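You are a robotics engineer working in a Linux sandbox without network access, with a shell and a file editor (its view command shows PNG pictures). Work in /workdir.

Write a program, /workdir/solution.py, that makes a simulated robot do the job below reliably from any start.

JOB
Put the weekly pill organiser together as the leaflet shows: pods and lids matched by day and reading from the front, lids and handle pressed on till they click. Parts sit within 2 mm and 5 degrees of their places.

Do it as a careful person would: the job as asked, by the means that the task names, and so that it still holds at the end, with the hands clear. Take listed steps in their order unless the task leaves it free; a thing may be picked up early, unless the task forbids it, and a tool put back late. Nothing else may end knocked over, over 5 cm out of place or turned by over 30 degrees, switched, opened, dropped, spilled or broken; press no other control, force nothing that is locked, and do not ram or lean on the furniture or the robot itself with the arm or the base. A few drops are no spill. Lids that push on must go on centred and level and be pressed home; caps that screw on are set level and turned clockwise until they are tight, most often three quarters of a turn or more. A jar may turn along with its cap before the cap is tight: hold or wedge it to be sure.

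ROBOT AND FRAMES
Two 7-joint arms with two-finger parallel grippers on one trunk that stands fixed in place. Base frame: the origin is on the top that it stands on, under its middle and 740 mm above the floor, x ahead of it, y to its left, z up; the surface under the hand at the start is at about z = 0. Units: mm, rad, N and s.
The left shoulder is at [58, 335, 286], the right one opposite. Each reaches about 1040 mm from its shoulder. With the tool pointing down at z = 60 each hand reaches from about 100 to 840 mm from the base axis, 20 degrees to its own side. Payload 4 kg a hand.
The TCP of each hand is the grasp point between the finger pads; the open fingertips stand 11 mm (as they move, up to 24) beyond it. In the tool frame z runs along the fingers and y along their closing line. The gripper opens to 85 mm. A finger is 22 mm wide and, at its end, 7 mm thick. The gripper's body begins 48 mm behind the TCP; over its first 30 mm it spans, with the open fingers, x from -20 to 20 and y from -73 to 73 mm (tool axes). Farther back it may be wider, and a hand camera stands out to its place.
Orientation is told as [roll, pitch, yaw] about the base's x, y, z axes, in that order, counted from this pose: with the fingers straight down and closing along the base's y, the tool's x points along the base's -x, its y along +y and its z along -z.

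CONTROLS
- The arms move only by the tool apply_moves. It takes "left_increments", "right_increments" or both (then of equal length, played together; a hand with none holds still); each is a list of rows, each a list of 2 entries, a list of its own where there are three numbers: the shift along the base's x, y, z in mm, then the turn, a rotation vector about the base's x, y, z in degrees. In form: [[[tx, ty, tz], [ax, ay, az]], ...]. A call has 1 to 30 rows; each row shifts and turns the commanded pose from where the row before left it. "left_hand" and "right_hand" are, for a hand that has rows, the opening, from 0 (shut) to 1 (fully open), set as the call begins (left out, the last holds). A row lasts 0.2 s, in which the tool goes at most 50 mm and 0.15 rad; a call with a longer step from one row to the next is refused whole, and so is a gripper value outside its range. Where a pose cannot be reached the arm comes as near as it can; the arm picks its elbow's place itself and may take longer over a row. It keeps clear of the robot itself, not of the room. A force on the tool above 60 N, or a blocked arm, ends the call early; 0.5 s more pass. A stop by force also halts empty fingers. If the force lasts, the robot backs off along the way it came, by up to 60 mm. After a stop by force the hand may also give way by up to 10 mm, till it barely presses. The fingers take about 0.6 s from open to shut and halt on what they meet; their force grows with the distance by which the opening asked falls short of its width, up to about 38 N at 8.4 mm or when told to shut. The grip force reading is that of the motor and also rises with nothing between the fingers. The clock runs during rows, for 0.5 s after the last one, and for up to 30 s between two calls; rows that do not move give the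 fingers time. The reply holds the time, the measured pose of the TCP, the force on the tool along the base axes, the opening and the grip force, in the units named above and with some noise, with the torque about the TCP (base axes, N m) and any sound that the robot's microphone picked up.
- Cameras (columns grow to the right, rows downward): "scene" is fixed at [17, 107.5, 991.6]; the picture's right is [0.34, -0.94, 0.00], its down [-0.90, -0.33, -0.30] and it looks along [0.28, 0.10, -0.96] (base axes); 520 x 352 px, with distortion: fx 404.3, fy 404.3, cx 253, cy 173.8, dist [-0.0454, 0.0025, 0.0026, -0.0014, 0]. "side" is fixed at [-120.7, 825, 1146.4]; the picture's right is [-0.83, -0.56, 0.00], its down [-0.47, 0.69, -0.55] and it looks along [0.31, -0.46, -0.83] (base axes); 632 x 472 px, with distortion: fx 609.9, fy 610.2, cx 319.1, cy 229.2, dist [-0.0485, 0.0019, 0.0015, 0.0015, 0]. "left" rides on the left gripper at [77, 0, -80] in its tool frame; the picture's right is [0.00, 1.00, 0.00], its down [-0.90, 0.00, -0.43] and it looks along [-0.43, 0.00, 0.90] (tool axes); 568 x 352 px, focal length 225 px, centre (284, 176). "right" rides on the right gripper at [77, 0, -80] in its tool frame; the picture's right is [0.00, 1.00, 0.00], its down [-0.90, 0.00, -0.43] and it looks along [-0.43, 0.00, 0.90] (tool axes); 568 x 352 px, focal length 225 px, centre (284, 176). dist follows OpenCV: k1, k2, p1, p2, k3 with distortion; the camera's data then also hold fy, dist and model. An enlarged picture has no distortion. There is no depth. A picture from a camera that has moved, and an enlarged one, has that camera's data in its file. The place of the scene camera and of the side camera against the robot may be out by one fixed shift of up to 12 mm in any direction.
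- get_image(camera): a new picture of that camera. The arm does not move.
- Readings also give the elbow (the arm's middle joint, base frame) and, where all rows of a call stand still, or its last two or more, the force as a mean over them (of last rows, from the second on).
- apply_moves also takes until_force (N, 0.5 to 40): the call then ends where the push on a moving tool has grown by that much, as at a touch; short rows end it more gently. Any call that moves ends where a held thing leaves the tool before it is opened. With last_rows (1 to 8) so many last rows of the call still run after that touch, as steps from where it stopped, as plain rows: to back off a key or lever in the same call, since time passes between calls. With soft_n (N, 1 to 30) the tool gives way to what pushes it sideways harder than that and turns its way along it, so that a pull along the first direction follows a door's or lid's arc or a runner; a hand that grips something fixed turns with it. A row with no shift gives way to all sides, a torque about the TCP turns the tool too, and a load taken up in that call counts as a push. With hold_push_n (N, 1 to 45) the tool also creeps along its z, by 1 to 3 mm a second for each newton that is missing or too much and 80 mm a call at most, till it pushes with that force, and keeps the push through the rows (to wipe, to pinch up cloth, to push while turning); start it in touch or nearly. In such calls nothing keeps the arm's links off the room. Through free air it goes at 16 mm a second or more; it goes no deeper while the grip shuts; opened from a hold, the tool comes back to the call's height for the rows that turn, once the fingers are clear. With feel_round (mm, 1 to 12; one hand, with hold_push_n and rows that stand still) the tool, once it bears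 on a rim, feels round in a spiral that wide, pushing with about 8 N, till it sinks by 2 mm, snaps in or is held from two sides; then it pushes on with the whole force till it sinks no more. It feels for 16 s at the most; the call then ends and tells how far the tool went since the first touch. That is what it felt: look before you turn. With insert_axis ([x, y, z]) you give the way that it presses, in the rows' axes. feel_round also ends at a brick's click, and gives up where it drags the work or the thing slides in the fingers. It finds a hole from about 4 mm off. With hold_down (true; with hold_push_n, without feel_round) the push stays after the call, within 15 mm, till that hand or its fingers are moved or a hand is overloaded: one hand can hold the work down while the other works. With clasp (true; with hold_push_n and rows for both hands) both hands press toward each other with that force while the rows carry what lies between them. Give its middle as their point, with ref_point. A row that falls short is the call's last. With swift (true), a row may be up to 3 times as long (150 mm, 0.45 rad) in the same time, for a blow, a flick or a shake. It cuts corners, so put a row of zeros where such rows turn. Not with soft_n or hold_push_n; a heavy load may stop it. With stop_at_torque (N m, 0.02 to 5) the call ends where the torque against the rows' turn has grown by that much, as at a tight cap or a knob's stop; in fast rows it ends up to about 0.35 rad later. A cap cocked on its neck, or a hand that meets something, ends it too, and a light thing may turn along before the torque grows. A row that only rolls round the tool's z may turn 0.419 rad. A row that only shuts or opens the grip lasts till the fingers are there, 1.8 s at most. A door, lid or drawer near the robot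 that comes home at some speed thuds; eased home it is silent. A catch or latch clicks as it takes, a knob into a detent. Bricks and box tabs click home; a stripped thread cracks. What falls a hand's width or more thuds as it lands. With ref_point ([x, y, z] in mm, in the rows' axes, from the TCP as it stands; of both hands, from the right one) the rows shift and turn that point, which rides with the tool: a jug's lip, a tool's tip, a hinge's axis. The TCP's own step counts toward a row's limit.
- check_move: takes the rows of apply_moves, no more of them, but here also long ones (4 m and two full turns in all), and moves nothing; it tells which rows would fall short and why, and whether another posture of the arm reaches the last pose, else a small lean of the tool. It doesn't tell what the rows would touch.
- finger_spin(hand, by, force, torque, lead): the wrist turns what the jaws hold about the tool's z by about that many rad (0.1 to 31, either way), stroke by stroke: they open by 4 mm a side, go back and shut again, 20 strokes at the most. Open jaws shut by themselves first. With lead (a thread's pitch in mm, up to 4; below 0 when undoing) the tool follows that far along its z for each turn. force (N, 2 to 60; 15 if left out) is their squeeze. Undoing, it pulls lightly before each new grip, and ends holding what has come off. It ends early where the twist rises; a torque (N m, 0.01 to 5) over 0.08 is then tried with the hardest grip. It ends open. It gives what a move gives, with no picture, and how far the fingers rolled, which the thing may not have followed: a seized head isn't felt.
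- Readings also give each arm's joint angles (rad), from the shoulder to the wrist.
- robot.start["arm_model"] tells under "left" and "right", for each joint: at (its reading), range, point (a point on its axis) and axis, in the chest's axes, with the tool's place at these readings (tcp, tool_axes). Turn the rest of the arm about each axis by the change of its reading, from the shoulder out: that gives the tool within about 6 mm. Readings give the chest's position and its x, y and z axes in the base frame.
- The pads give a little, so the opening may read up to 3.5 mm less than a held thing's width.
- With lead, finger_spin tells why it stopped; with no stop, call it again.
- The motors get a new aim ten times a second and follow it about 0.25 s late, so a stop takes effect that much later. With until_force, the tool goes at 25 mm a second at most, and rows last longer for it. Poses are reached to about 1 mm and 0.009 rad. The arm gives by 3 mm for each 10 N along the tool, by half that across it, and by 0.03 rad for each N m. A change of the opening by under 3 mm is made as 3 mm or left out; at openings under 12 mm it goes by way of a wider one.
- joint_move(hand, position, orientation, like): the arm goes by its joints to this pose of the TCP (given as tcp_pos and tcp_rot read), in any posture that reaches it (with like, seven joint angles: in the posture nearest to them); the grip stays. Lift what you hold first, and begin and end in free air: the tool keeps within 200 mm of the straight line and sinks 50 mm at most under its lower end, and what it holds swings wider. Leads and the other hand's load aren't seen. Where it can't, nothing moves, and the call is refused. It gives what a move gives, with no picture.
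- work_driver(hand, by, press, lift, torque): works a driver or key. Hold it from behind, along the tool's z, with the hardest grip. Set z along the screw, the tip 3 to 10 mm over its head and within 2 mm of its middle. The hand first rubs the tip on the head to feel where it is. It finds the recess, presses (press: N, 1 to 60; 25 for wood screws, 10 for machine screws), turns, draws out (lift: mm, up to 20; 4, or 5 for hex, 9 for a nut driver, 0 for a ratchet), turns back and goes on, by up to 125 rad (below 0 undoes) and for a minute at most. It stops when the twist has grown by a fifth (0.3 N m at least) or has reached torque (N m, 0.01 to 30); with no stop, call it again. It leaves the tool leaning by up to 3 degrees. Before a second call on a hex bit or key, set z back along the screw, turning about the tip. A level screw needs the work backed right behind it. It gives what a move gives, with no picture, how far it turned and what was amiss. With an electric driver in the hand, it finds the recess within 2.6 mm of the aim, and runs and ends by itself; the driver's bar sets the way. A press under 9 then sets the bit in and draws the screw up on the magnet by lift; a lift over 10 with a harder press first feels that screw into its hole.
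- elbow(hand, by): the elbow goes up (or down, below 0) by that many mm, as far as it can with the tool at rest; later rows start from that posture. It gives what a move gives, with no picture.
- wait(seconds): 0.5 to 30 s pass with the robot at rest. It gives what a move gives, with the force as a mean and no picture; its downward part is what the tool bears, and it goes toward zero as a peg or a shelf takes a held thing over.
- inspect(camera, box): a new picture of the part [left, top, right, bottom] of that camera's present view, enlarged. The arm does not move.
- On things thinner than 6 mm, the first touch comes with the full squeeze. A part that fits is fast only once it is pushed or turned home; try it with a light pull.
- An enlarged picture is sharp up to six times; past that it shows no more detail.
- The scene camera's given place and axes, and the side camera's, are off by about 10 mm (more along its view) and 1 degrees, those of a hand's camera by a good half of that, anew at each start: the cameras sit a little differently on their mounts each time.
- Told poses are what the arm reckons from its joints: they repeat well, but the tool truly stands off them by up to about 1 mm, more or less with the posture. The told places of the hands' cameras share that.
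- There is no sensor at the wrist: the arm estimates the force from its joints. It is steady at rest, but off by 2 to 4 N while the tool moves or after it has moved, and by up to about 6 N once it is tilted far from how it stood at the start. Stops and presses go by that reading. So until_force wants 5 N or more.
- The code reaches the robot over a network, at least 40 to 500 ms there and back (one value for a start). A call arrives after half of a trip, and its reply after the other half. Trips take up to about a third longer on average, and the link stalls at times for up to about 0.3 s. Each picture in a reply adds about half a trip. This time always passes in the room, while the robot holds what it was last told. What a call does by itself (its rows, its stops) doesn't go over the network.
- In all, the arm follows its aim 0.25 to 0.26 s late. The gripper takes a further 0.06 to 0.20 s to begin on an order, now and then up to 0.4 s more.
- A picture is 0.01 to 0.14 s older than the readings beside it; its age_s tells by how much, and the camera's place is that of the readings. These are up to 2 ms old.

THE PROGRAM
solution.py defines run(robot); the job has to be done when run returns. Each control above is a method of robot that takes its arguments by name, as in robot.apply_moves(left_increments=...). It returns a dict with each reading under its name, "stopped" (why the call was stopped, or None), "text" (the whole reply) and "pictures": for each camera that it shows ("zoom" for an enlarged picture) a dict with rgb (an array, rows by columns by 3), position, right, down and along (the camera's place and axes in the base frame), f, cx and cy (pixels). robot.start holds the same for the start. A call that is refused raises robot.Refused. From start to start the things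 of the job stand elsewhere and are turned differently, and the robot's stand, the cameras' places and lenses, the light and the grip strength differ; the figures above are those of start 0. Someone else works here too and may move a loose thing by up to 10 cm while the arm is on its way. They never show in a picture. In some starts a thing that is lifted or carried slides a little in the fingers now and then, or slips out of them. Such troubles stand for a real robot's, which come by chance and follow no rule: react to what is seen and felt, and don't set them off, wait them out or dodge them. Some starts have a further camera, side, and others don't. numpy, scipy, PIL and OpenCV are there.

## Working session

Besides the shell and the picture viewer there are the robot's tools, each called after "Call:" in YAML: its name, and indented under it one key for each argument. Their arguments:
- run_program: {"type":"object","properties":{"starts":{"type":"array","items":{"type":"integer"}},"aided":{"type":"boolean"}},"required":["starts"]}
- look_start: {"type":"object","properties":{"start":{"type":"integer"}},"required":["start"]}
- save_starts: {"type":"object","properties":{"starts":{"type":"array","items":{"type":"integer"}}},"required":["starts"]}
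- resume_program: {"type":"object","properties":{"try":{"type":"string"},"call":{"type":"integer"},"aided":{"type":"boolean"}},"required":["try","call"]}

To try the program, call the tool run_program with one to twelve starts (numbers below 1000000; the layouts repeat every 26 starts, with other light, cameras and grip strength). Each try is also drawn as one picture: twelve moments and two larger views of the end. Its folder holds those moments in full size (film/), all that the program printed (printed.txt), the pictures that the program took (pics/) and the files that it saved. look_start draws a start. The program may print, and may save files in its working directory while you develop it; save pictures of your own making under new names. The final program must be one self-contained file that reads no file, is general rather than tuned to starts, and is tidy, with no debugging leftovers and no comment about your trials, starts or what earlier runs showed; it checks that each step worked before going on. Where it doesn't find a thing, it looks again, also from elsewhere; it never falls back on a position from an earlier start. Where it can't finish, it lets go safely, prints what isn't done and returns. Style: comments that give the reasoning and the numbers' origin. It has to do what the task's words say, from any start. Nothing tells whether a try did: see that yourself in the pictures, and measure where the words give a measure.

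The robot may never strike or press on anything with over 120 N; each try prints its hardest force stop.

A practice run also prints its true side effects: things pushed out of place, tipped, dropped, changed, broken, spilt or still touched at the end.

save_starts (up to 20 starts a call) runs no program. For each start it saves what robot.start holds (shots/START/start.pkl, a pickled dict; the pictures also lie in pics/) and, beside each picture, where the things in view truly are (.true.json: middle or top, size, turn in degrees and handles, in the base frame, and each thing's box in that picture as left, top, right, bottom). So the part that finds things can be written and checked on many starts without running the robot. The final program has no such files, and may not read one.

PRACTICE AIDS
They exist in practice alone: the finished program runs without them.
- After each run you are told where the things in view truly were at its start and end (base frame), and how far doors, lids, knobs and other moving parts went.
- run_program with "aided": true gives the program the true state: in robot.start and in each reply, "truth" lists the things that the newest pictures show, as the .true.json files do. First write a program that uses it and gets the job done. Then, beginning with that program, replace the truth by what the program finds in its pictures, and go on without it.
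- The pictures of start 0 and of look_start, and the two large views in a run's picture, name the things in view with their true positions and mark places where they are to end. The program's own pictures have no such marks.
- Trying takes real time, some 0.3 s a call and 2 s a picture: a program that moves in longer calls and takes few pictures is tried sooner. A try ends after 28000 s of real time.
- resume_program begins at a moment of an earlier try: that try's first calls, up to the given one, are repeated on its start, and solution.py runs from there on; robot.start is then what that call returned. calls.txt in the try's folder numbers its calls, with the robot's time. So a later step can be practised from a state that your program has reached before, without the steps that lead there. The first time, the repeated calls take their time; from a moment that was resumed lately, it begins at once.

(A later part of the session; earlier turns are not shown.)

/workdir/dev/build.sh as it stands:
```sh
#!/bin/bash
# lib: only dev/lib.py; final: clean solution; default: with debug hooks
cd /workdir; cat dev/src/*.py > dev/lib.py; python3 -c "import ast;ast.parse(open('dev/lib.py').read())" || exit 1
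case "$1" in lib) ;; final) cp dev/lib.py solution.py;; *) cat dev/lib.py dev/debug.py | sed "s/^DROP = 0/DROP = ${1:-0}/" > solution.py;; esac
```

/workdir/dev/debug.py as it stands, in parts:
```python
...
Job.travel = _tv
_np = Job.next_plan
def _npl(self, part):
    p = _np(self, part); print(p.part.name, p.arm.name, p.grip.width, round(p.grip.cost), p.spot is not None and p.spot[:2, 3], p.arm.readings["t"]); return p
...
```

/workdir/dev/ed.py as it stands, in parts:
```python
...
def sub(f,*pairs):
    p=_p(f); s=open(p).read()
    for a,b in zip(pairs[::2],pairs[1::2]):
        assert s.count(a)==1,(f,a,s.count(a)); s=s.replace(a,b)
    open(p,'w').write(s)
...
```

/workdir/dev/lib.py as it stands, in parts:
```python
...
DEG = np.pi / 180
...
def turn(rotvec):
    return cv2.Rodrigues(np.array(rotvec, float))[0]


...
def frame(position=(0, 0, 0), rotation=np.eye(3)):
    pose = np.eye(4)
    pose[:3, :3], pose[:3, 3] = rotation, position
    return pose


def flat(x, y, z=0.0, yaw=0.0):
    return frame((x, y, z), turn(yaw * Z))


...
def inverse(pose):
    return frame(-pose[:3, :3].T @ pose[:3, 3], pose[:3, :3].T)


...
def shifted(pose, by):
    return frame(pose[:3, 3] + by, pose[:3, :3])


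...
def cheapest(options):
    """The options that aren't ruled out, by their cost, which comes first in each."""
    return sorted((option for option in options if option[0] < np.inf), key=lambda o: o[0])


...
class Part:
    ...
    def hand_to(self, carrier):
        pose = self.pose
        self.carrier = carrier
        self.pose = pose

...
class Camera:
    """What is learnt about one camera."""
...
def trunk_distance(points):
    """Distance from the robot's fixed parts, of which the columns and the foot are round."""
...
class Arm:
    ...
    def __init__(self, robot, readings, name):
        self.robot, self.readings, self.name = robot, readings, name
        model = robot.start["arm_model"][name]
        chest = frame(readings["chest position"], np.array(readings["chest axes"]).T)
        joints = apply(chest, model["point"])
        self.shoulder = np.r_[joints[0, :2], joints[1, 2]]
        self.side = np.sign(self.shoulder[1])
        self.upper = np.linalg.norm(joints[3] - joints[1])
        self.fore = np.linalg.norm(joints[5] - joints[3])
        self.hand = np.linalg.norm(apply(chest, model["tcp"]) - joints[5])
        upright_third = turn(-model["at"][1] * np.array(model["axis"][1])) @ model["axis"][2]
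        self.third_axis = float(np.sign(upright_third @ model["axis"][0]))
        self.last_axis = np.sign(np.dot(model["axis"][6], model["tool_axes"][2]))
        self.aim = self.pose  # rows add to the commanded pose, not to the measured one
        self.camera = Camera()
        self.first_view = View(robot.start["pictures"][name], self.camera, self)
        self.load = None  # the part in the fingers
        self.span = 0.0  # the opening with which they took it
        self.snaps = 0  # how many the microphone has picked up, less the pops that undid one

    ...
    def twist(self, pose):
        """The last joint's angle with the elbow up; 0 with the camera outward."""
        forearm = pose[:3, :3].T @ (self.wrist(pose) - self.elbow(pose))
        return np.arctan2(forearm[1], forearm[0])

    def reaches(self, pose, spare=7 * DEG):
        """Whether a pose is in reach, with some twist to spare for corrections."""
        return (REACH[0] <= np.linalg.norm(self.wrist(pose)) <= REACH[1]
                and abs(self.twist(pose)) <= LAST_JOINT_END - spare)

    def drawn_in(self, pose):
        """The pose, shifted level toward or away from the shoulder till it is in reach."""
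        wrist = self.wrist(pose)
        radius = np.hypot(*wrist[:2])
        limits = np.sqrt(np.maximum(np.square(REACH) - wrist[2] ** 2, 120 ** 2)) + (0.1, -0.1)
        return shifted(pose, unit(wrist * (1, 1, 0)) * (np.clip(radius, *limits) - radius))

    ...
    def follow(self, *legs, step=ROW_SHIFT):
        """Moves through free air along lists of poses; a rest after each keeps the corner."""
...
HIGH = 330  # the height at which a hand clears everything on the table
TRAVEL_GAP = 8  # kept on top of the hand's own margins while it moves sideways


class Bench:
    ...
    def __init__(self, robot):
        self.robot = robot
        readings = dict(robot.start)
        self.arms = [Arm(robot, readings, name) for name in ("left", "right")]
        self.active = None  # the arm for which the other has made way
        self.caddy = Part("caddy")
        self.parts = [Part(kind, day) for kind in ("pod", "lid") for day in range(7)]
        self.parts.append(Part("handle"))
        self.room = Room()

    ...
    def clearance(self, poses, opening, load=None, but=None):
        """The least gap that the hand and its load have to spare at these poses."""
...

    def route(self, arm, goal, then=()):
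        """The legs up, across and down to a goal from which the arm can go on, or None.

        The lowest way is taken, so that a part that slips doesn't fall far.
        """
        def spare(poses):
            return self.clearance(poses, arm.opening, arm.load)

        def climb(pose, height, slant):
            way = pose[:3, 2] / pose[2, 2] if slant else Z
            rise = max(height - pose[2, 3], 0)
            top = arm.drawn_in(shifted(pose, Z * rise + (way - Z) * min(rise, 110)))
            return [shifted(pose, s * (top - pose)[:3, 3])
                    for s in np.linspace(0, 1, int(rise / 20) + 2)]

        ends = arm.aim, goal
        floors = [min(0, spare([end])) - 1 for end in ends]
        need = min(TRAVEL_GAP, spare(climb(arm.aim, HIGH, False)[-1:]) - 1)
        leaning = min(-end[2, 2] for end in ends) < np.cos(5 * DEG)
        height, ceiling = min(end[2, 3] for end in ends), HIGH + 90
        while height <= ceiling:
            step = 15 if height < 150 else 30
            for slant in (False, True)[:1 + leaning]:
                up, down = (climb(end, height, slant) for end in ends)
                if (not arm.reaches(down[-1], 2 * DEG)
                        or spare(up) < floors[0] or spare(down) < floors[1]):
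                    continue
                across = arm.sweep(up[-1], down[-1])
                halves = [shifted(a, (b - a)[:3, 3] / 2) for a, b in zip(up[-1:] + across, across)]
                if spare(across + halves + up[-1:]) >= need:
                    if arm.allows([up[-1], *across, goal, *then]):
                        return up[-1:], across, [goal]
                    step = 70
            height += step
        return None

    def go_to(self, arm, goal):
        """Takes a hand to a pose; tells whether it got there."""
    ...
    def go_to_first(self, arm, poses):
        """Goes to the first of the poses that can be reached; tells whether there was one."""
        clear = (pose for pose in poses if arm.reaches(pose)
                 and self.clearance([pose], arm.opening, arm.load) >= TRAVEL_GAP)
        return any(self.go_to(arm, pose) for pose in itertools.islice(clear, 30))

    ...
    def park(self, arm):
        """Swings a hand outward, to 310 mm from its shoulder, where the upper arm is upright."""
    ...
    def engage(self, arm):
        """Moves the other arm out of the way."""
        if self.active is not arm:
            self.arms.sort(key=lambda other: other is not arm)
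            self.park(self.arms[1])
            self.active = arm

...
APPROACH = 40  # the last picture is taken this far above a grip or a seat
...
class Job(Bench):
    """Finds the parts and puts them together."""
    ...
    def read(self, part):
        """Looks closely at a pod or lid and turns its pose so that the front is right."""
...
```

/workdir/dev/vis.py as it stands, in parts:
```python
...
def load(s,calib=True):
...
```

```bash
cd /workdir/dev; cat ed.py; cat > /tmp/e.py <<'EOF'
from ed import *
sub('60', '''TRAVEL_GAP = 8  # kept on top of the hand's own margins while it moves sideways
''', '''TRAVEL_GAP = 8  # kept on top of the hand's own margins while it moves sideways
HEMMED_IN = 160  # from the trunk: the hand's camera swings out 105 mm, and the robot keeps a margin
''')
sub('60', '''    def route(self, arm, goal, then=()):
        """The legs up, across and down to a goal from which the arm can go on, or None.

        The lowest way is taken, so that a part that slips doesn't fall far.
        """
''', '''    def route(self, arm, goal, then=()):
        """The legs to a goal from which the arm can go on, or None. It may step out first."""
        legs = self.arch(arm, goal, then)
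        if not legs and self.step_out(arm):
            legs = self.arch(arm, goal, then)
        return legs

    def step_out(self, arm):
        """Shifts a hand that can't rise or turn beside the trunk; tells whether it did."""
        def leeway(pose):
            return trunk_distance(pose[:3, 3] * (1, 1, 0) + 100 * Z)

        if leeway(arm.aim) > HEMMED_IN:
            return False
        poses = [arm.drawn_in(shifted(arm.aim, turn(bearing * DEG * Z) @ step))
                 for bearing in range(-90, 91, 30) for step in ((150, 0, 50), (80, 0, 30))]
        options = cheapest((-leeway(pose), pose) for pose in poses
                           if leeway(pose) > leeway(arm.aim) + 30 and self.has_room(arm, pose, 0))
        for _, pose in options[:6]:
            if legs := self.arch(arm, pose):
                with suppress(FellShort):
                    arm.follow(*legs)
                return True
        return False

    def has_room(self, arm, pose, *spare_twist):
        return (arm.reaches(pose, *spare_twist)
                and self.clearance([pose], arm.opening, arm.load) >= TRAVEL_GAP)

    def arch(self, arm, goal, then=()):
        """The legs up, across and down to a goal, or None.

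        The lowest way is taken, so that a part that slips doesn't fall far.
        """
''')
sub('60', '''        clear = (pose for pose in poses if arm.reaches(pose)
                 and self.clearance([pose], arm.opening, arm.load) >= TRAVEL_GAP)
''', '''        clear = (pose for pose in poses if self.has_room(arm, pose))
''')
EOF
PYTHONPATH=. python3 /tmp/e.py; grep -n "def park" -A 18 src/60*.py
```

```text
import glob
def _p(f): return glob.glob('/workdir/dev/src/'+f+'*')[0] if f[0].isdigit() else '/workdir/dev/'+f
def sub(f,*pairs):
    p=_p(f); s=open(p).read()
    for a,b in zip(pairs[::2],pairs[1::2]):
        assert s.count(a)==1,(f,a,s.count(a)); s=s.replace(a,b)
    open(p,'w').write(s)
def span(f,a,b,new):
    """replace from text a up to (not including) text b (None: end)"""
    p=_p(f); s=open(p).read(); assert s.count(a)==1,(f,a,s.count(a)); i=s.index(a); j=s.index(b,i+1) if b else len(s)
    open(p,'w').write(s[:i]+new+s[j:])
143:    def park(self, arm):
144-        """Swings a hand outward, to 310 mm from its shoulder, where the upper arm is upright."""
145-        bearings = arm.side * np.arange(80, -60, -10) * DEG
146-        if self.go_to_first(arm, (flat(*arm.shoulder[:2], 0, bearing) @ upright(310, 0, HIGH, np.pi)
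147-                                  for bearing in bearings)):
148-            arm.unwind()
149-        else:
150-            self.station(arm, 100, arm.side * 700)
151-
152-    def engage(self, arm):
153-        """Moves the other arm out of the way."""
154-        if self.active is not arm:
155-            self.arms.sort(key=lambda other: other is not arm)
156-            self.park(self.arms[1])
157-            self.active = arm
158-
159-    def face(self, arm, points, height, wanted=lambda view: True, but=None):
160-        """Takes the camera to a place that shows the points; tells whether there is one."""
161-        self.engage(arm)
```

```bash
cd /workdir/dev; cp src_029/60*.py src/; cat > /tmp/e.py <<'EOF'
from ed import *
sub('60', '''TRAVEL_GAP = 8  # kept on top of the hand's own margins while it moves sideways
''', '''TRAVEL_GAP = 8  # kept on top of the hand's own margins while it moves sideways
HEMMED_IN = 160  # from the trunk: the hand's camera swings out 105 mm, and the robot adds a margin
''')
sub('60', '''    def route(self, arm, goal, then=()):
        """The legs up, across and down to a goal from which the arm can go on, or None.
''', '''    def route(self, arm, goal, then=()):
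        """As arch, but a hand that is hemmed in may first be moved out into the open."""
        legs = self.arch(arm, goal, then)
        if not legs and self.step_out(arm):
            legs = self.arch(arm, goal, then)
        return legs

    def step_out(self, arm):
        """Takes a hand away from the trunk, where it can't rise or turn; tells whether it did.

        It swings forward about its shoulder, which changes neither its reach nor its twist.
        """
        pivot, leeway = frame(arm.shoulder), trunk_distance(arm.aim[:3, 3])
        if leeway > HEMMED_IN or arm.aim is arm.stuck_at:
            return False
        for angle, rise in itertools.product((16, 8), (70, 20)):
            swing = pivot @ flat(0, 0, rise, arm.side * angle * DEG) @ inverse(pivot)
            pose = arm.drawn_in(swing @ arm.aim)
            if (trunk_distance(pose[:3, 3]) > leeway + 25
                    and self.clearance([pose], arm.opening, arm.load) >= TRAVEL_GAP
                    and (legs := self.arch(arm, pose))):
                with suppress(FellShort):
                    arm.follow(*legs)
                return True
        arm.stuck_at = arm.aim
        return False

    def arch(self, arm, goal, then=()):
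        """The legs up, across and down to a goal from which the arm can go on, or None.
''')
sub('60', '''            self.park(self.arms[1])
            self.active = arm
''', '''            self.active = self.arms[1]
            self.park(self.active)
            self.active = arm
''', '''the arm for which the other has made way''', '''the arm at work, for which the other has made way''')
sub('50', '''        self.camera = Camera()
''', '''        self.stuck_at = None  # the aim from which it last failed to step out
        self.camera = Camera()
''')
sub('debug.py', '''_np = Job.next_plan
''', '''_so = Job.step_out
def _sto(self, arm):
    b = arm.pose; ok = _so(self, arm)
    if ok or arm.stuck_at is arm.aim: print('   step_out', self.robot.n, arm.name, ok, b[:3, 3].round(), arm.pose[:3, 3].round(), arm.load and arm.load.name)
    return ok
Job.step_out = _sto
_np = Job.next_plan
''')
EOF
ls src; PYTHONPATH=. python3 /tmp/e.py; ./build.sh lib; awk 'length>100' src/*.py; python3 - <<'EOF'
import pickle
d=pickle.load(open('/workdir/runs/030_start133/log.pkl','rb'))
print(d['start']['truth'][:2])
EOF
cat > stuck.py <<'EOF'

TRUE = {171: "175 -300 83 212 -31 -55 537 -40 -111 221 -93 -92 331 -24 -66 454 -7 -100 396 -207 0 353 -124 -70 322 -624 -129 432 -423 -64 168 -500 -115 286 -444 -83 400 -510 -51 494 -578 -88 234 -603 -85 343 -323 -88",
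        133: "173 118 -4 177 358 -79 443 361 -71 71 227 -95 274 402 146 352 392 -86 315 238 -95 311 293 -82 289 -213 -85 262 -31 -110 119 -38 -118 345 -48 -119 351 -117 -84 429 -187 -125 140 -210 -57 411 77 -93"}
def run(robot):
    r = robot.wait(seconds=0.5)
    pics = {c: robot.get_image(camera=c)["pictures"][c] for c in ("left", "right")}
    robot.start.update(r); robot.start["pictures"] = pics
    print(sorted(robot.start))
    job = Job(robot)
    left, right = job.arms
    s = 171 if left.pose[1, 3] < 0 else 133
    job.room.taken[:] = False
    job.room.taken[-5:, -5:, :5] = True
    for p, (x, y, a) in zip([job.caddy] + job.parts, np.array(TRUE[s].split(), float).reshape(-1, 3)):
        p.pose, p.in_doubt = flat(x, y, 0, a * DEG), False
    so = job.step_out
    def logged(arm):
        b = arm.pose; ok = so(arm); print("step_out", ok, b[:3, 3], arm.pose[:3, 3]); return ok
    job.step_out = logged
    if s == 171:
        job.active = left
        job.engage(right)
        print("left now", left.pose[:3, 3], left.readings["left_joint angles"])
    else:
        job.active = right; job.arms.reverse()
        pod = job.parts[0]
        pod.pose = flat(175, 359, 41, -79 * DEG); pod.hand_to(right); right.load, right.span = pod, right.opening
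        goal = shifted(job.caddy.pose @ pod.seat @ inverse(pod.local), Z * APPROACH)
        print("got there", job.go_to(right, goal), right.pose[:3, 3], goal[:3, 3])
EOF
cat lib.py stuck.py > ../solution.py
```

```text
10_base.py
20_parts.py
30_vision.py
40_room.py
50_arm.py
60_bench.py
65_plan.py
70_job.py
[{'name': 'pill caddy', 'centre': [173.0, 118.0, 9.0], 'size': [296.0, 72.0, 17.0], 'yaw': -4.0, 'tilt': 0, 'foot_top_z': [0.0, 17.0]}, {'name': 'red day pod', 'centre': [177.0, 358.0, 14.0], 'size': [32.0, 50.0, 28.0], 'yaw': -79.0, 'tilt': 0, 'foot_top_z': [0.0, 28.0]}]
```

Call:
resume_program:
  try: "028_start171"
  call: 72

```text
start 171: the program ran to its end; ended at 138 s after 8 calls; force stops 0; side effects: none; picture: runs/033_start171/film.png
truly, at the start (base frame, mm): pill caddy middle [175.0, -300.0, 9.0], turned 83.0 degrees; red day pod middle [212.0, -31.0, 14.0], turned -55.0 degrees; orange day pod middle [537.0, -40.0, 14.0], turned -111.0 degrees; yellow day pod middle [221.0, -93.0, 14.0], turned -92.0 degrees; green day pod middle [331.0, -24.0, 14.0], turned -66.0 degrees; blue day pod middle [454.0, -7.0, 14.0], turned -100.0 degrees; purple day pod middle [396.0, -207.0, 14.0], turned 0.0 degrees; pink day pod middle [353.0, -124.0, 14.0], turned -70.0 degrees; red pod lid middle [322.0, -624.0, 7.0], turned -129.0 degrees; orange pod lid middle [432.0, -423.0, 7.0], turned -64.0 degrees; yellow pod lid middle [168.0, -500.0, 7.0], turned -115.0 degrees; green pod lid middle [286.0, -444.0, 7.0], turned -83.0 degrees; blue pod lid middle [400.0, -510.0, 7.0], turned -51.0 degrees; purple pod lid middle [494.0, -578.0, 7.0], turned -88.0 degrees; pink pod lid middle [234.0, -603.0, 7.0], turned -85.0 degrees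; caddy handle middle [343.0, -323.0, 32.0], turned -88.0 degrees
truly, at the end (base frame, mm): pill caddy middle [175.0, -300.0, 9.0], turned 83.0 degrees; red day pod middle [212.0, -31.0, 14.0], turned -55.0 degrees; orange day pod middle [537.0, -40.0, 14.0], turned -111.0 degrees; yellow day pod middle [221.0, -93.0, 14.0], turned -92.0 degrees; green day pod middle [331.0, -24.0, 14.0], turned -66.0 degrees; blue day pod middle [454.0, -7.0, 14.0], turned -100.0 degrees; purple day pod middle [396.0, -207.0, 14.0], turned 0.0 degrees; pink day pod middle [353.0, -124.0, 14.0], turned -70.0 degrees; red pod lid middle [322.0, -624.0, 7.0], turned -129.0 degrees; orange pod lid middle [432.0, -423.0, 7.0], turned -64.0 degrees; yellow pod lid middle [168.0, -500.0, 7.0], turned -115.0 degrees; green pod lid middle [286.0, -444.0, 7.0], turned -83.0 degrees; blue pod lid middle [400.0, -510.0, 7.0], turned -51.0 degrees; purple pod lid middle [494.0, -578.0, 7.0], turned -88.0 degrees; pink pod lid middle [234.0, -603.0, 7.0], turned -85.0 degrees; caddy handle middle [343.0, -323.0, 32.0], turned -88.0 degrees
['arm_model', 'chest axes', 'chest position', 'left_elbow', 'left_finger_force', 'left_force', 'left_ft_torque', 'left_joint angles', 'left_mean force', 'left_tcp_pos', 'left_tcp_rot', 'left_width', 'pictures', 'right_elbow', 'right_finger_force', 'right_force', 'right_ft_torque', 'right_joint angles', 'right_mean force', 'right_tcp_pos', 'right_tcp_rot', 'right_width', 'stopped', 't', 'taken', 'text']
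left now [113.4 634.4 328.9] [-1.761, 0.019, -0.374, 1.772, 0.016, 1.356, -0.01]
```

Call:
resume_program:
  try: "028_start133"
  call: 112

```text
start 133: the program ran to its end; ended at 218 s after 9 calls; force stops 0; side effects: week pod mon is still touched; picture: runs/034_start133/film.png
truly, at the start (base frame, mm): pill caddy middle [173.0, 118.0, 9.0], turned -4.0 degrees; red day pod middle [177.0, 358.0, 14.0], turned -79.0 degrees; orange day pod middle [443.0, 361.0, 14.0], turned -71.0 degrees; yellow day pod middle [71.0, 227.0, 14.0], turned -95.0 degrees; green day pod middle [274.0, 402.0, 14.0], turned 146.0 degrees; blue day pod middle [352.0, 392.0, 14.0], turned -86.0 degrees; purple day pod middle [315.0, 238.0, 14.0], turned -95.0 degrees; pink day pod middle [311.0, 293.0, 14.0], turned -82.0 degrees; red pod lid middle [289.0, -213.0, 7.0], turned -85.0 degrees; orange pod lid middle [262.0, -31.0, 7.0], turned -110.0 degrees; yellow pod lid middle [119.0, -38.0, 7.0], turned -118.0 degrees; green pod lid middle [345.0, -48.0, 7.0], turned -119.0 degrees; blue pod lid middle [351.0, -117.0, 7.0], turned -84.0 degrees; purple pod lid middle [429.0, -187.0, 7.0], turned -125.0 degrees; pink pod lid middle [140.0, -210.0, 7.0], turned -57.0 degrees; caddy handle middle [411.0, 77.0, 32.0], turned -93.0 degrees
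truly, at the end (base frame, mm): pill caddy middle [173.0, 118.0, 9.0], turned -4.0 degrees; red day pod middle [66.0, 131.0, 60.0], turned -3.0 degrees; orange day pod middle [443.0, 361.0, 14.0], turned -71.0 degrees; yellow day pod middle [71.0, 227.0, 14.0], turned -95.0 degrees; green day pod middle [274.0, 402.0, 14.0], turned 146.0 degrees; blue day pod middle [352.0, 392.0, 14.0], turned -86.0 degrees; purple day pod middle [315.0, 238.0, 14.0], turned -95.0 degrees; pink day pod middle [311.0, 293.0, 14.0], turned -82.0 degrees; red pod lid middle [289.0, -213.0, 7.0], turned -85.0 degrees; orange pod lid middle [262.0, -31.0, 7.0], turned -110.0 degrees; yellow pod lid middle [119.0, -38.0, 7.0], turned -118.0 degrees; green pod lid middle [345.0, -48.0, 7.0], turned -119.0 degrees; blue pod lid middle [351.0, -117.0, 7.0], turned -84.0 degrees; purple pod lid middle [429.0, -187.0, 7.0], turned -125.0 degrees; pink pod lid middle [140.0, -210.0, 7.0], turned -57.0 degrees; caddy handle middle [411.0, 77.0, 32.0], turned -93.0 degrees
['arm_model', 'chest axes', 'chest position', 'left_elbow', 'left_finger_force', 'left_force', 'left_ft_torque', 'left_joint angles', 'left_mean force', 'left_tcp_pos', 'left_tcp_rot', 'left_width', 'pictures', "right joints allow a turn about the tool's z of", 'right_elbow', 'right_finger_force', 'right_force', 'right_ft_torque', 'right_joint angles', 'right_mean force', 'right_tcp_pos', 'right_tcp_rot', 'right_width', 'stopped', 't', 'text']
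step_out True [175.8 358.8  79.6] [358.1 293.1 149.8]
got there True [ 66.5 132.4  84.4] [ 66.08186182 132.24006032  83.6       ]
```

```bash
cd /workdir/dev; ./build.sh final
```

```text
(no output)
```

```bash
cd /workdir/dev; sed -i 's|^        job.active = left$|        job.active = left; job.room.taken[(job.room.cells[..., 1] > 200) \& (job.room.cells[..., 1] < 500) \& (job.room.cells[..., 2] < 230)] = True|' stuck.py; cat lib.py stuck.py > ../solution.py
```

```text
(no output)
```

Call:
resume_program:
  try: "028_start171"
  call: 72

```text
start 171: the program ran to its end; ended at 139 s after 8 calls; force stops 0; side effects: none; picture: runs/035_start171/film.png
truly, at the start (base frame, mm): pill caddy middle [175.0, -300.0, 9.0], turned 83.0 degrees; red day pod middle [212.0, -31.0, 14.0], turned -55.0 degrees; orange day pod middle [537.0, -40.0, 14.0], turned -111.0 degrees; yellow day pod middle [221.0, -93.0, 14.0], turned -92.0 degrees; green day pod middle [331.0, -24.0, 14.0], turned -66.0 degrees; blue day pod middle [454.0, -7.0, 14.0], turned -100.0 degrees; purple day pod middle [396.0, -207.0, 14.0], turned 0.0 degrees; pink day pod middle [353.0, -124.0, 14.0], turned -70.0 degrees; red pod lid middle [322.0, -624.0, 7.0], turned -129.0 degrees; orange pod lid middle [432.0, -423.0, 7.0], turned -64.0 degrees; yellow pod lid middle [168.0, -500.0, 7.0], turned -115.0 degrees; green pod lid middle [286.0, -444.0, 7.0], turned -83.0 degrees; blue pod lid middle [400.0, -510.0, 7.0], turned -51.0 degrees; purple pod lid middle [494.0, -578.0, 7.0], turned -88.0 degrees; pink pod lid middle [234.0, -603.0, 7.0], turned -85.0 degrees; caddy handle middle [343.0, -323.0, 32.0], turned -88.0 degrees
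truly, at the end (base frame, mm): pill caddy middle [175.0, -300.0, 9.0], turned 83.0 degrees; red day pod middle [212.0, -31.0, 14.0], turned -55.0 degrees; orange day pod middle [537.0, -40.0, 14.0], turned -111.0 degrees; yellow day pod middle [221.0, -93.0, 14.0], turned -92.0 degrees; green day pod middle [331.0, -24.0, 14.0], turned -66.0 degrees; blue day pod middle [454.0, -7.0, 14.0], turned -100.0 degrees; purple day pod middle [396.0, -207.0, 14.0], turned 0.0 degrees; pink day pod middle [353.0, -124.0, 14.0], turned -70.0 degrees; red pod lid middle [322.0, -624.0, 7.0], turned -129.0 degrees; orange pod lid middle [432.0, -423.0, 7.0], turned -64.0 degrees; yellow pod lid middle [168.0, -500.0, 7.0], turned -115.0 degrees; green pod lid middle [286.0, -444.0, 7.0], turned -83.0 degrees; blue pod lid middle [400.0, -510.0, 7.0], turned -51.0 degrees; purple pod lid middle [494.0, -578.0, 7.0], turned -88.0 degrees; pink pod lid middle [234.0, -603.0, 7.0], turned -85.0 degrees; caddy handle middle [343.0, -323.0, 32.0], turned -88.0 degrees
['arm_model', 'chest axes', 'chest position', 'left_elbow', 'left_finger_force', 'left_force', 'left_ft_torque', 'left_joint angles', 'left_mean force', 'left_tcp_pos', 'left_tcp_rot', 'left_width', 'pictures', 'right_elbow', 'right_finger_force', 'right_force', 'right_ft_torque', 'right_joint angles', 'right_mean force', 'right_tcp_pos', 'right_tcp_rot', 'right_width', 'stopped', 't', 'taken', 'text']
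left now [113.5 634.1 329.2] [-1.607, 0.016, -0.216, 1.773, 0.01, 1.36, -0.005]
```

```bash
cd /workdir/dev; ./build.sh
```

```text
(no output)
```

```bash
cd /workdir/dev; cat ../runs/035_start171/calls.txt | tail -9; python3 - <<'EOF'
s=open('stuck.py').read()
s=s.replace('''    r = robot.wait(seconds=0.5)
    pics = {c: robot.get_image(camera=c)["pictures"][c] for c in ("left", "right")}
    robot.start.update(r); robot.start["pictures"] = pics
    print(sorted(robot.start))
''','''    print(robot.start["text"][:900])
    pics = {c: robot.get_image(camera=c)["pictures"][c] for c in ("left", "right")}
    robot.start["pictures"] = pics
    class P:
        start, Refused, n = robot.start, robot.Refused, 0
        def __getattr__(s, k, robot=robot):
            def g(**a):
                s.n += 1
                try: o = getattr(robot, k)(**a)
                except robot.Refused as e:
                    print("REFUSED", k, e); raise
                if k == "check_move" and s.n < 14:
                    rows = list(a.values())[0]
                    print(len(rows), np.round(rows[0][0]), o["text"][:260])
                return o
            return g
    robot = P()
''')
open('stuck.py','w').write(s)
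EOF
cat lib.py stuck.py > ../solution.py
```

```text
72 120.7 s get_image
73 121.8 s wait
74 121.9 s get_image
75 122.0 s get_image
76 122.7 s check_move
77 129.3 s apply_moves
78 132.0 s apply_moves
79 134.7 s elbow
80 139.1 s joint_move
```

Call:
resume_program:
  try: "028_start171"
  call: 71

```text
start 171: the program ran to its end; ended at 139 s after 12 calls; force stops 0; side effects: none; picture: runs/036_start171/film.png
truly, at the start (base frame, mm): pill caddy middle [175.0, -300.0, 9.0], turned 83.0 degrees; red day pod middle [212.0, -31.0, 14.0], turned -55.0 degrees; orange day pod middle [537.0, -40.0, 14.0], turned -111.0 degrees; yellow day pod middle [221.0, -93.0, 14.0], turned -92.0 degrees; green day pod middle [331.0, -24.0, 14.0], turned -66.0 degrees; blue day pod middle [454.0, -7.0, 14.0], turned -100.0 degrees; purple day pod middle [396.0, -207.0, 14.0], turned 0.0 degrees; pink day pod middle [353.0, -124.0, 14.0], turned -70.0 degrees; red pod lid middle [322.0, -624.0, 7.0], turned -129.0 degrees; orange pod lid middle [432.0, -423.0, 7.0], turned -64.0 degrees; yellow pod lid middle [168.0, -500.0, 7.0], turned -115.0 degrees; green pod lid middle [286.0, -444.0, 7.0], turned -83.0 degrees; blue pod lid middle [400.0, -510.0, 7.0], turned -51.0 degrees; purple pod lid middle [494.0, -578.0, 7.0], turned -88.0 degrees; pink pod lid middle [234.0, -603.0, 7.0], turned -85.0 degrees; caddy handle middle [343.0, -323.0, 32.0], turned -88.0 degrees
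truly, at the end (base frame, mm): pill caddy middle [175.0, -300.0, 9.0], turned 83.0 degrees; red day pod middle [212.0, -31.0, 14.0], turned -55.0 degrees; orange day pod middle [537.0, -40.0, 14.0], turned -111.0 degrees; yellow day pod middle [221.0, -93.0, 14.0], turned -92.0 degrees; green day pod middle [331.0, -24.0, 14.0], turned -66.0 degrees; blue day pod middle [454.0, -7.0, 14.0], turned -100.0 degrees; purple day pod middle [396.0, -207.0, 14.0], turned 0.0 degrees; pink day pod middle [353.0, -124.0, 14.0], turned -70.0 degrees; red pod lid middle [322.0, -624.0, 7.0], turned -129.0 degrees; orange pod lid middle [432.0, -423.0, 7.0], turned -64.0 degrees; yellow pod lid middle [168.0, -500.0, 7.0], turned -115.0 degrees; green pod lid middle [286.0, -444.0, 7.0], turned -83.0 degrees; blue pod lid middle [400.0, -510.0, 7.0], turned -51.0 degrees; purple pod lid middle [494.0, -578.0, 7.0], turned -88.0 degrees; pink pod lid middle [234.0, -603.0, 7.0], turned -85.0 degrees; caddy handle middle [343.0, -323.0, 32.0], turned -88.0 degrees
t: 120.7
left_tcp_pos: [176.4, -260.3, 75.2]
left_tcp_rot: [0.0, 0.003, 2.093]
left_force: [-0.3, 1.0, 0.5]
left_ft_torque: [-0.21, 0.04, 0.0]
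left_width: 85.2
left_finger_force: 0.1
left_joint angles: [-1.686, -0.915, -2.897, 1.199, -0.222, 1.051, -0.143]
left_elbow: [81.0, -3.9, 541.0]
right_tcp_pos: [114.9, -635.1, 329.2]
right_tcp_rot: [0.0, -0.007, 1.738]
right_force: [-0.4, -0.7, 0.0]
right_ft_torque: [0.24, -0.1, -0.01]
right_width: 85.2
right_finger_force: 0.0
right_joint angles: [-1.127, 0.005, 0.272, 1.784, -0.002, 1.36, -0.002]
right_elbow: [55.9, -336.0, 706.8]
chest position: [0.1, -0.1, 285.9]
chest axes: [[1.0, 0.0, 0.0], [0.0, 1.0, 0.0], [0.0, 0.0, 1.0]]
25 [  0.   0. 135.] left hand would fall short: row 1 (row 1: the arm would meet the other arm; short by 15.0 mm and 0.0 rad; another posture of the arm reaches the last pose)
24 [  0.   0. 205.] left hand would fall short: row 1 (row 1: the arm would meet the other arm; short by 85.0 mm and 0.0 rad; another posture of the arm reaches the last pose)
25 [  0.   0. 275.] left hand would fall short: row 1, 2 (row 1: the arm would meet the other arm; short by 155.0 mm and 0.0 rad; another posture of the arm reaches the last pose)
5 [32. 11. 14.] every row is in reach
step_out True [ 176.4 -260.3   75.2] [ 334.5 -205.4  145.1]
24 [ 0.  0. 75.] every row is in reach
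left now [113.7 634.4 329.8] [-1.651, 0.016, -0.258, 1.77, 0.009, 1.36, -0.005]
```

```bash
cd /workdir/dev; ./build.sh final; sed -n 66,225p ../runs/028_start171/calls.txt | awk '{printf "%s:%s ", $1, $2}'
```

```text
66:113.7 67:115.0 68:115.1 69:115.4 70:118.8 71:120.7 72:120.7 73:121.5 74:121.6 75:122.1 76:122.2 77:122.8 78:122.9 79:123.7 80:123.8 81:124.5 82:124.6 83:125.2 84:125.3 85:125.9 86:126.0 87:126.5 88:126.5 89:127.1 90:127.2 91:127.7 92:128.3 93:128.4 94:129.2 95:129.3 96:130.1 97:130.3 98:130.7 99:130.8 100:131.6 101:132.2 102:132.2 103:132.8 104:132.8 105:133.5 106:133.6 107:134.2 108:134.3 109:134.9 110:135.1 111:135.8 112:135.8 113:136.3 114:136.4 115:136.9 116:137.0 117:137.6 118:137.7 119:138.1 120:138.2 121:138.6 122:138.7 123:139.2 124:139.3 125:139.8 126:139.9 127:140.5 128:140.7 129:141.1 130:141.2 131:143.5 132:143.6 133:144.2 134:144.3 135:144.8 136:144.8 137:145.4 138:145.5 139:146.1 140:146.2 141:146.7 142:146.8 143:147.3 144:147.4 145:148.0 146:148.1 147:148.5 148:148.6 149:149.1 150:149.2 151:149.5 152:149.6 153:150.0 154:150.1 155:150.5 156:150.6 157:151.0 158:151.1 159:151.7 160:151.8 161:152.5 162:152.6 163:153.2 164:153.3 165:154.0 166:154.1 167:154.8 168:154.9 169:155.6 170:155.7 171:156.4 172:156.6 173:157.2 174:157.3 175:158.0 176:158.2 177:158.8 178:158.9 179:159.5 180:159.6 181:160.3 182:160.4 183:160.9 184:161.1 185:161.6 186:161.7 187:162.4 188:162.5 189:163.0 190:163.2 191:163.8 192:164.0 193:164.6 194:164.7 195:165.4 196:165.5 197:166.2 198:166.3 199:167.1 200:167.2 201:167.6 202:167.8 203:168.3 204:168.4 205:168.9 206:169.0 207:169.7 208:169.8 209:170.5 210:170.6 211:171.2 212:171.3 213:172.0 214:172.1 215:172.6 216:172.7 217:173.4 218:173.5 219:173.7 220:177.1 221:177.1 222:177.4 223:182.6 224:182.7 225:183.0 
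```

```bash
cd /workdir; grep -c "< 230" runs/035_start171/solution.py runs/036_start171/solution.py; cd dev; ./build.sh; cat brief.sh
```

```text
runs/035_start171/solution.py:1
runs/036_start171/solution.py:1
#!/bin/bash
# one-line-per-part digest of a run's printed text
for d in /workdir/runs/$1*; do echo "== $(basename $d)"; grep -v '^$' $d/printed.txt | python3 -c "
import sys,re
out=[];cur=''
for l in sys.stdin:
    l=l.rstrip()
    m=re.match(r'(\w+ \w+|handle|caddy) (left|right) ([\d.]+) (\d+) (.*) [\d.]+$',l)
    if m: cur+=' |'+(m[1][:2]+m[1][4])+m[2][0].upper()+(m[4] if m[4]!='0' else '')+('>' if m[5]!='False' else ''); continue
    m=re.match(r'   (touch|pressed|felt) \D*?(-?[\d.]+) (\d )?',l)
    if m: cur+=' '+m[1][0]+'%.1f'%float(m[2])+('*'*int(m[3]) if m[3] else ''); continue
    m=re.match(r'   track .*SLID True \S+ \[(.*?)\]',l)
    if m:
        z=float(m[1].split()[2]); cur+=' s%.1f'%z if abs(z)>1.2 else ''; continue
    m=re.match(r'   seated .*?\[(.*?)\] \[(.*?)\]',l)
    if m and 'UNSEEN' not in l and max(abs(float(x)) for x in m[1].split())<1.5 and max(abs(float(x)) for x in m[2].split())<3.5: continue
    if cur: print(cur); cur=''
    print(l[:170])
"; done
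```

Call:
run_program:
  starts: [171,145,133,162,124,131]
  aided: true

```text
start 171: the program ran to its end; ended at 941 s after 652 calls; force stops 0; side effects: none; picture: runs/037_start171/film.png
truly, at the start (base frame, mm): pill caddy middle [175.0, -300.0, 9.0], turned 83.0 degrees; red day pod middle [212.0, -31.0, 14.0], turned -55.0 degrees; orange day pod middle [537.0, -40.0, 14.0], turned -111.0 degrees; yellow day pod middle [221.0, -93.0, 14.0], turned -92.0 degrees; green day pod middle [331.0, -24.0, 14.0], turned -66.0 degrees; blue day pod middle [454.0, -7.0, 14.0], turned -100.0 degrees; purple day pod middle [396.0, -207.0, 14.0], turned 0.0 degrees; pink day pod middle [353.0, -124.0, 14.0], turned -70.0 degrees; red pod lid middle [322.0, -624.0, 7.0], turned -129.0 degrees; orange pod lid middle [432.0, -423.0, 7.0], turned -64.0 degrees; yellow pod lid middle [168.0, -500.0, 7.0], turned -115.0 degrees; green pod lid middle [286.0, -444.0, 7.0], turned -83.0 degrees; blue pod lid middle [400.0, -510.0, 7.0], turned -51.0 degrees; purple pod lid middle [494.0, -578.0, 7.0], turned -88.0 degrees; pink pod lid middle [234.0, -603.0, 7.0], turned -85.0 degrees; caddy handle middle [343.0, -323.0, 32.0], turned -88.0 degrees
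truly, at the end (base frame, mm): pill caddy middle [214.0, -303.0, 9.0], turned 83.0 degrees; red day pod middle [195.0, -410.0, 19.0], turned 83.0 degrees; orange day pod middle [200.0, -375.0, 19.0], turned 83.0 degrees; yellow day pod middle [204.0, -339.0, 19.0], turned 83.0 degrees; green day pod middle [208.0, -303.0, 19.0], turned 83.0 degrees; blue day pod middle [213.0, -267.0, 19.0], turned 83.0 degrees; purple day pod middle [217.0, -232.0, 19.0], turned 83.0 degrees; pink day pod middle [221.0, -195.0, 19.0], turned 83.0 degrees; red pod lid middle [195.0, -410.0, 35.0], turned 83.0 degrees; orange pod lid middle [200.0, -375.0, 35.0], turned 83.0 degrees; yellow pod lid middle [204.0, -339.0, 35.0], turned 83.0 degrees; green pod lid middle [208.0, -303.0, 35.0], turned 83.0 degrees; blue pod lid middle [213.0, -267.0, 35.0], turned 83.0 degrees; purple pod lid middle [217.0, -232.0, 35.0], turned 83.0 degrees; pink pod lid middle [221.0, -195.0, 35.0], turned 83.0 degrees; caddy handle middle [208.0, -303.0, 37.0], turned -97.0 degrees

start 145: the program ran to its end; ended at 1012 s after 633 calls; force stops 0; side effects: none; picture: runs/037_start145/film.png
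truly, at the start (base frame, mm): pill caddy middle [175.0, -300.0, 9.0], turned 83.0 degrees; red day pod middle [212.0, -31.0, 14.0], turned -55.0 degrees; orange day pod middle [537.0, -40.0, 14.0], turned -111.0 degrees; yellow day pod middle [221.0, -93.0, 14.0], turned -92.0 degrees; green day pod middle [331.0, -24.0, 14.0], turned -66.0 degrees; blue day pod middle [454.0, -7.0, 14.0], turned -100.0 degrees; purple day pod middle [396.0, -207.0, 14.0], turned 0.0 degrees; pink day pod middle [353.0, -124.0, 14.0], turned -70.0 degrees; red pod lid middle [322.0, -624.0, 7.0], turned -129.0 degrees; orange pod lid middle [432.0, -423.0, 7.0], turned -64.0 degrees; yellow pod lid middle [168.0, -500.0, 7.0], turned -115.0 degrees; green pod lid middle [286.0, -444.0, 7.0], turned -83.0 degrees; blue pod lid middle [400.0, -510.0, 7.0], turned -51.0 degrees; purple pod lid middle [494.0, -578.0, 7.0], turned -88.0 degrees; pink pod lid middle [234.0, -603.0, 7.0], turned -85.0 degrees; caddy handle middle [343.0, -323.0, 32.0], turned -88.0 degrees
truly, at the end (base frame, mm): pill caddy middle [214.0, -301.0, 9.0], turned 83.0 degrees; red day pod middle [195.0, -408.0, 19.0], turned 83.0 degrees; orange day pod middle [200.0, -372.0, 19.0], turned 83.0 degrees; yellow day pod middle [205.0, -337.0, 19.0], turned 83.0 degrees; green day pod middle [208.0, -301.0, 19.0], turned 83.0 degrees; blue day pod middle [213.0, -265.0, 19.0], turned 83.0 degrees; purple day pod middle [217.0, -229.0, 19.0], turned 83.0 degrees; pink day pod middle [221.0, -193.0, 19.0], turned 83.0 degrees; red pod lid middle [195.0, -408.0, 35.0], turned 83.0 degrees; orange pod lid middle [200.0, -372.0, 35.0], turned 83.0 degrees; yellow pod lid middle [205.0, -337.0, 35.0], turned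 83.0 degrees; green pod lid middle [208.0, -301.0, 35.0], turned 83.0 degrees; blue pod lid middle [213.0, -265.0, 35.0], turned 83.0 degrees; purple pod lid middle [217.0, -229.0, 35.0], turned 83.0 degrees; pink pod lid middle [221.0, -193.0, 35.0], turned 83.0 degrees; caddy handle middle [208.0, -301.0, 37.0], turned -97.0 degrees

start 133: the program ran to its end; ended at 958 s after 669 calls; force stops 0; side effects: none; picture: runs/037_start133/film.png
truly, at the start (base frame, mm): pill caddy middle [173.0, 118.0, 9.0], turned -4.0 degrees; red day pod middle [177.0, 358.0, 14.0], turned -79.0 degrees; orange day pod middle [443.0, 361.0, 14.0], turned -71.0 degrees; yellow day pod middle [71.0, 227.0, 14.0], turned -95.0 degrees; green day pod middle [274.0, 402.0, 14.0], turned 146.0 degrees; blue day pod middle [352.0, 392.0, 14.0], turned -86.0 degrees; purple day pod middle [315.0, 238.0, 14.0], turned -95.0 degrees; pink day pod middle [311.0, 293.0, 14.0], turned -82.0 degrees; red pod lid middle [289.0, -213.0, 7.0], turned -85.0 degrees; orange pod lid middle [262.0, -31.0, 7.0], turned -110.0 degrees; yellow pod lid middle [119.0, -38.0, 7.0], turned -118.0 degrees; green pod lid middle [345.0, -48.0, 7.0], turned -119.0 degrees; blue pod lid middle [351.0, -117.0, 7.0], turned -84.0 degrees; purple pod lid middle [429.0, -187.0, 7.0], turned -125.0 degrees; pink pod lid middle [140.0, -210.0, 7.0], turned -57.0 degrees; caddy handle middle [411.0, 77.0, 32.0], turned -93.0 degrees
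truly, at the end (base frame, mm): pill caddy middle [171.0, 117.0, 9.0], turned -4.0 degrees; red day pod middle [64.0, 131.0, 19.0], turned -4.0 degrees; orange day pod middle [99.0, 129.0, 19.0], turned -4.0 degrees; yellow day pod middle [135.0, 126.0, 19.0], turned -4.0 degrees; green day pod middle [171.0, 123.0, 19.0], turned -4.0 degrees; blue day pod middle [207.0, 121.0, 19.0], turned -4.0 degrees; purple day pod middle [243.0, 118.0, 19.0], turned -4.0 degrees; pink day pod middle [279.0, 115.0, 19.0], turned -4.0 degrees; red pod lid middle [64.0, 131.0, 35.0], turned -4.0 degrees; orange pod lid middle [99.0, 129.0, 35.0], turned -4.0 degrees; yellow pod lid middle [135.0, 126.0, 35.0], turned -4.0 degrees; green pod lid middle [171.0, 123.0, 35.0], turned -4.0 degrees; blue pod lid middle [207.0, 121.0, 35.0], turned -4.0 degrees; purple pod lid middle [243.0, 118.0, 35.0], turned -4.0 degrees; pink pod lid middle [279.0, 115.0, 35.0], turned -4.0 degrees; caddy handle middle [171.0, 123.0, 37.0], turned 176.0 degrees

start 162: the program ran to its end; ended at 1135 s after 797 calls; force stops 0; side effects: none; picture: runs/037_start162/film.png
truly, at the start (base frame, mm): pill caddy middle [154.0, 117.0, 9.0], turned 90.0 degrees; red day pod middle [138.0, 411.0, 14.0], turned -88.0 degrees; orange day pod middle [530.0, 467.0, 14.0], turned -63.0 degrees; yellow day pod middle [255.0, 370.0, 14.0], turned -77.0 degrees; green day pod middle [278.0, 498.0, 14.0], turned -68.0 degrees; blue day pod middle [352.0, 512.0, 14.0], turned -61.0 degrees; purple day pod middle [307.0, 278.0, 14.0], turned -120.0 degrees; pink day pod middle [392.0, 439.0, 14.0], turned 7.0 degrees; red pod lid middle [325.0, -95.0, 7.0], turned 96.0 degrees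; orange pod lid middle [341.0, 121.0, 7.0], turned -80.0 degrees; yellow pod lid middle [357.0, 49.0, 7.0], turned -79.0 degrees; green pod lid middle [240.0, 8.0, 7.0], turned -109.0 degrees; blue pod lid middle [451.0, -12.0, 7.0], turned -68.0 degrees; purple pod lid middle [472.0, -83.0, 7.0], turned -59.0 degrees; pink pod lid middle [172.0, -101.0, 7.0], turned -117.0 degrees; caddy handle middle [447.0, 187.0, 32.0], turned -102.0 degrees
truly, at the end (base frame, mm): pill caddy middle [181.0, 205.0, 9.0], turned 89.0 degrees; red day pod middle [173.0, 97.0, 19.0], turned 89.0 degrees; orange day pod middle [173.0, 133.0, 19.0], turned 89.0 degrees; yellow day pod middle [175.0, 169.0, 19.0], turned 89.0 degrees; green day pod middle [175.0, 205.0, 19.0], turned 89.0 degrees; blue day pod middle [175.0, 241.0, 19.0], turned 89.0 degrees; purple day pod middle [176.0, 277.0, 19.0], turned 89.0 degrees; pink day pod middle [177.0, 313.0, 19.0], turned 89.0 degrees; red pod lid middle [173.0, 97.0, 35.0], turned 89.0 degrees; orange pod lid middle [173.0, 133.0, 35.0], turned 89.0 degrees; yellow pod lid middle [175.0, 169.0, 35.0], turned 89.0 degrees; green pod lid middle [175.0, 205.0, 35.0], turned 89.0 degrees; blue pod lid middle [175.0, 241.0, 35.0], turned 89.0 degrees; purple pod lid middle [176.0, 277.0, 35.0], turned 89.0 degrees; pink pod lid middle [177.0, 313.0, 35.0], turned 89.0 degrees; caddy handle middle [175.0, 205.0, 37.0], turned -91.0 degrees

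start 124: the program ran to its end; ended at 1102 s after 666 calls; force stops 0; side effects: none; picture: runs/037_start124/film.png
truly, at the start (base frame, mm): pill caddy middle [171.0, 159.0, 9.0], turned 175.0 degrees; red day pod middle [166.0, 314.0, 14.0], turned -96.0 degrees; orange day pod middle [505.0, 391.0, 14.0], turned -131.0 degrees; yellow day pod middle [143.0, 254.0, 14.0], turned -116.0 degrees; green day pod middle [267.0, 409.0, 14.0], turned -115.0 degrees; blue day pod middle [352.0, 372.0, 14.0], turned -100.0 degrees; purple day pod middle [281.0, 304.0, 14.0], turned -109.0 degrees; pink day pod middle [460.0, 262.0, 14.0], turned -121.0 degrees; red pod lid middle [333.0, -200.0, 7.0], turned -120.0 degrees; orange pod lid middle [478.0, 6.0, 7.0], turned -104.0 degrees; yellow pod lid middle [119.0, -6.0, 7.0], turned -76.0 degrees; green pod lid middle [206.0, 13.0, 7.0], turned -76.0 degrees; blue pod lid middle [490.0, -163.0, 7.0], turned -69.0 degrees; purple pod lid middle [302.0, -39.0, 7.0], turned -101.0 degrees; pink pod lid middle [144.0, -163.0, 7.0], turned -75.0 degrees; caddy handle middle [418.0, 72.0, 32.0], turned -87.0 degrees
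truly, at the end (base frame, mm): pill caddy middle [173.0, 160.0, 9.0], turned 174.0 degrees; red day pod middle [280.0, 143.0, 19.0], turned 175.0 degrees; orange day pod middle [244.0, 147.0, 19.0], turned 174.0 degrees; yellow day pod middle [208.0, 150.0, 19.0], turned 174.0 degrees; green day pod middle [172.0, 154.0, 19.0], turned 174.0 degrees; blue day pod middle [136.0, 158.0, 19.0], turned 174.0 degrees; purple day pod middle [101.0, 161.0, 19.0], turned 174.0 degrees; pink day pod middle [65.0, 165.0, 19.0], turned 174.0 degrees; red pod lid middle [280.0, 143.0, 35.0], turned 175.0 degrees; orange pod lid middle [244.0, 147.0, 35.0], turned 174.0 degrees; yellow pod lid middle [208.0, 150.0, 35.0], turned 174.0 degrees; green pod lid middle [172.0, 154.0, 35.0], turned 175.0 degrees; blue pod lid middle [136.0, 158.0, 35.0], turned 174.0 degrees; purple pod lid middle [101.0, 161.0, 35.0], turned 174.0 degrees; pink pod lid middle [65.0, 165.0, 35.0], turned 174.0 degrees; caddy handle middle [172.0, 154.0, 37.0], turned 174.0 degrees

start 131: the program ran to its end; ended at 1092 s after 590 calls; force stops 0; side effects: none; picture: runs/037_start131/film.png
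truly, at the start (base frame, mm): pill caddy middle [215.0, -55.0, 9.0], turned 170.0 degrees; red day pod middle [188.0, 294.0, 14.0], turned -148.0 degrees; orange day pod middle [480.0, 233.0, 14.0], turned 37.0 degrees; yellow day pod middle [136.0, 154.0, 14.0], turned -59.0 degrees; green day pod middle [270.0, 285.0, 14.0], turned -93.0 degrees; blue day pod middle [363.0, 338.0, 14.0], turned -66.0 degrees; purple day pod middle [226.0, 101.0, 14.0], turned -118.0 degrees; pink day pod middle [294.0, 198.0, 14.0], turned -71.0 degrees; red pod lid middle [328.0, -285.0, 7.0], turned -114.0 degrees; orange pod lid middle [425.0, -171.0, 7.0], turned -72.0 degrees; yellow pod lid middle [138.0, -164.0, 7.0], turned -90.0 degrees; green pod lid middle [235.0, -175.0, 7.0], turned -53.0 degrees; blue pod lid middle [518.0, -236.0, 7.0], turned -71.0 degrees; purple pod lid middle [418.0, -269.0, 7.0], turned -92.0 degrees; pink pod lid middle [246.0, -314.0, 7.0], turned 0.0 degrees; caddy handle middle [409.0, 15.0, 32.0], turned -94.0 degrees
truly, at the end (base frame, mm): pill caddy middle [219.0, -57.0, 9.0], turned 169.0 degrees; red day pod middle [325.0, -82.0, 19.0], turned 170.0 degrees; orange day pod middle [289.0, -76.0, 19.0], turned 169.0 degrees; yellow day pod middle [254.0, -70.0, 19.0], turned 169.0 degrees; green day pod middle [218.0, -63.0, 19.0], turned 169.0 degrees; blue day pod middle [183.0, -56.0, 19.0], turned 169.0 degrees; purple day pod middle [147.0, -50.0, 19.0], turned 169.0 degrees; red pod lid middle [325.0, -82.0, 35.0], turned 170.0 degrees; orange pod lid middle [289.0, -76.0, 35.0], turned 169.0 degrees; yellow pod lid middle [254.0, -70.0, 35.0], turned 169.0 degrees; green pod lid middle [218.0, -63.0, 35.0], turned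 169.0 degrees; blue pod lid middle [183.0, -56.0, 35.0], turned 169.0 degrees; purple pod lid middle [147.0, -50.0, 35.0], turned 169.0 degrees; pink pod lid middle [112.0, -43.0, 35.0], turned 169.0 degrees; caddy handle middle [218.0, -63.0, 37.0], turned -11.0 degrees; powder pot middle [294.0, 690.0, 25.0], turned -90.0 degrees
```

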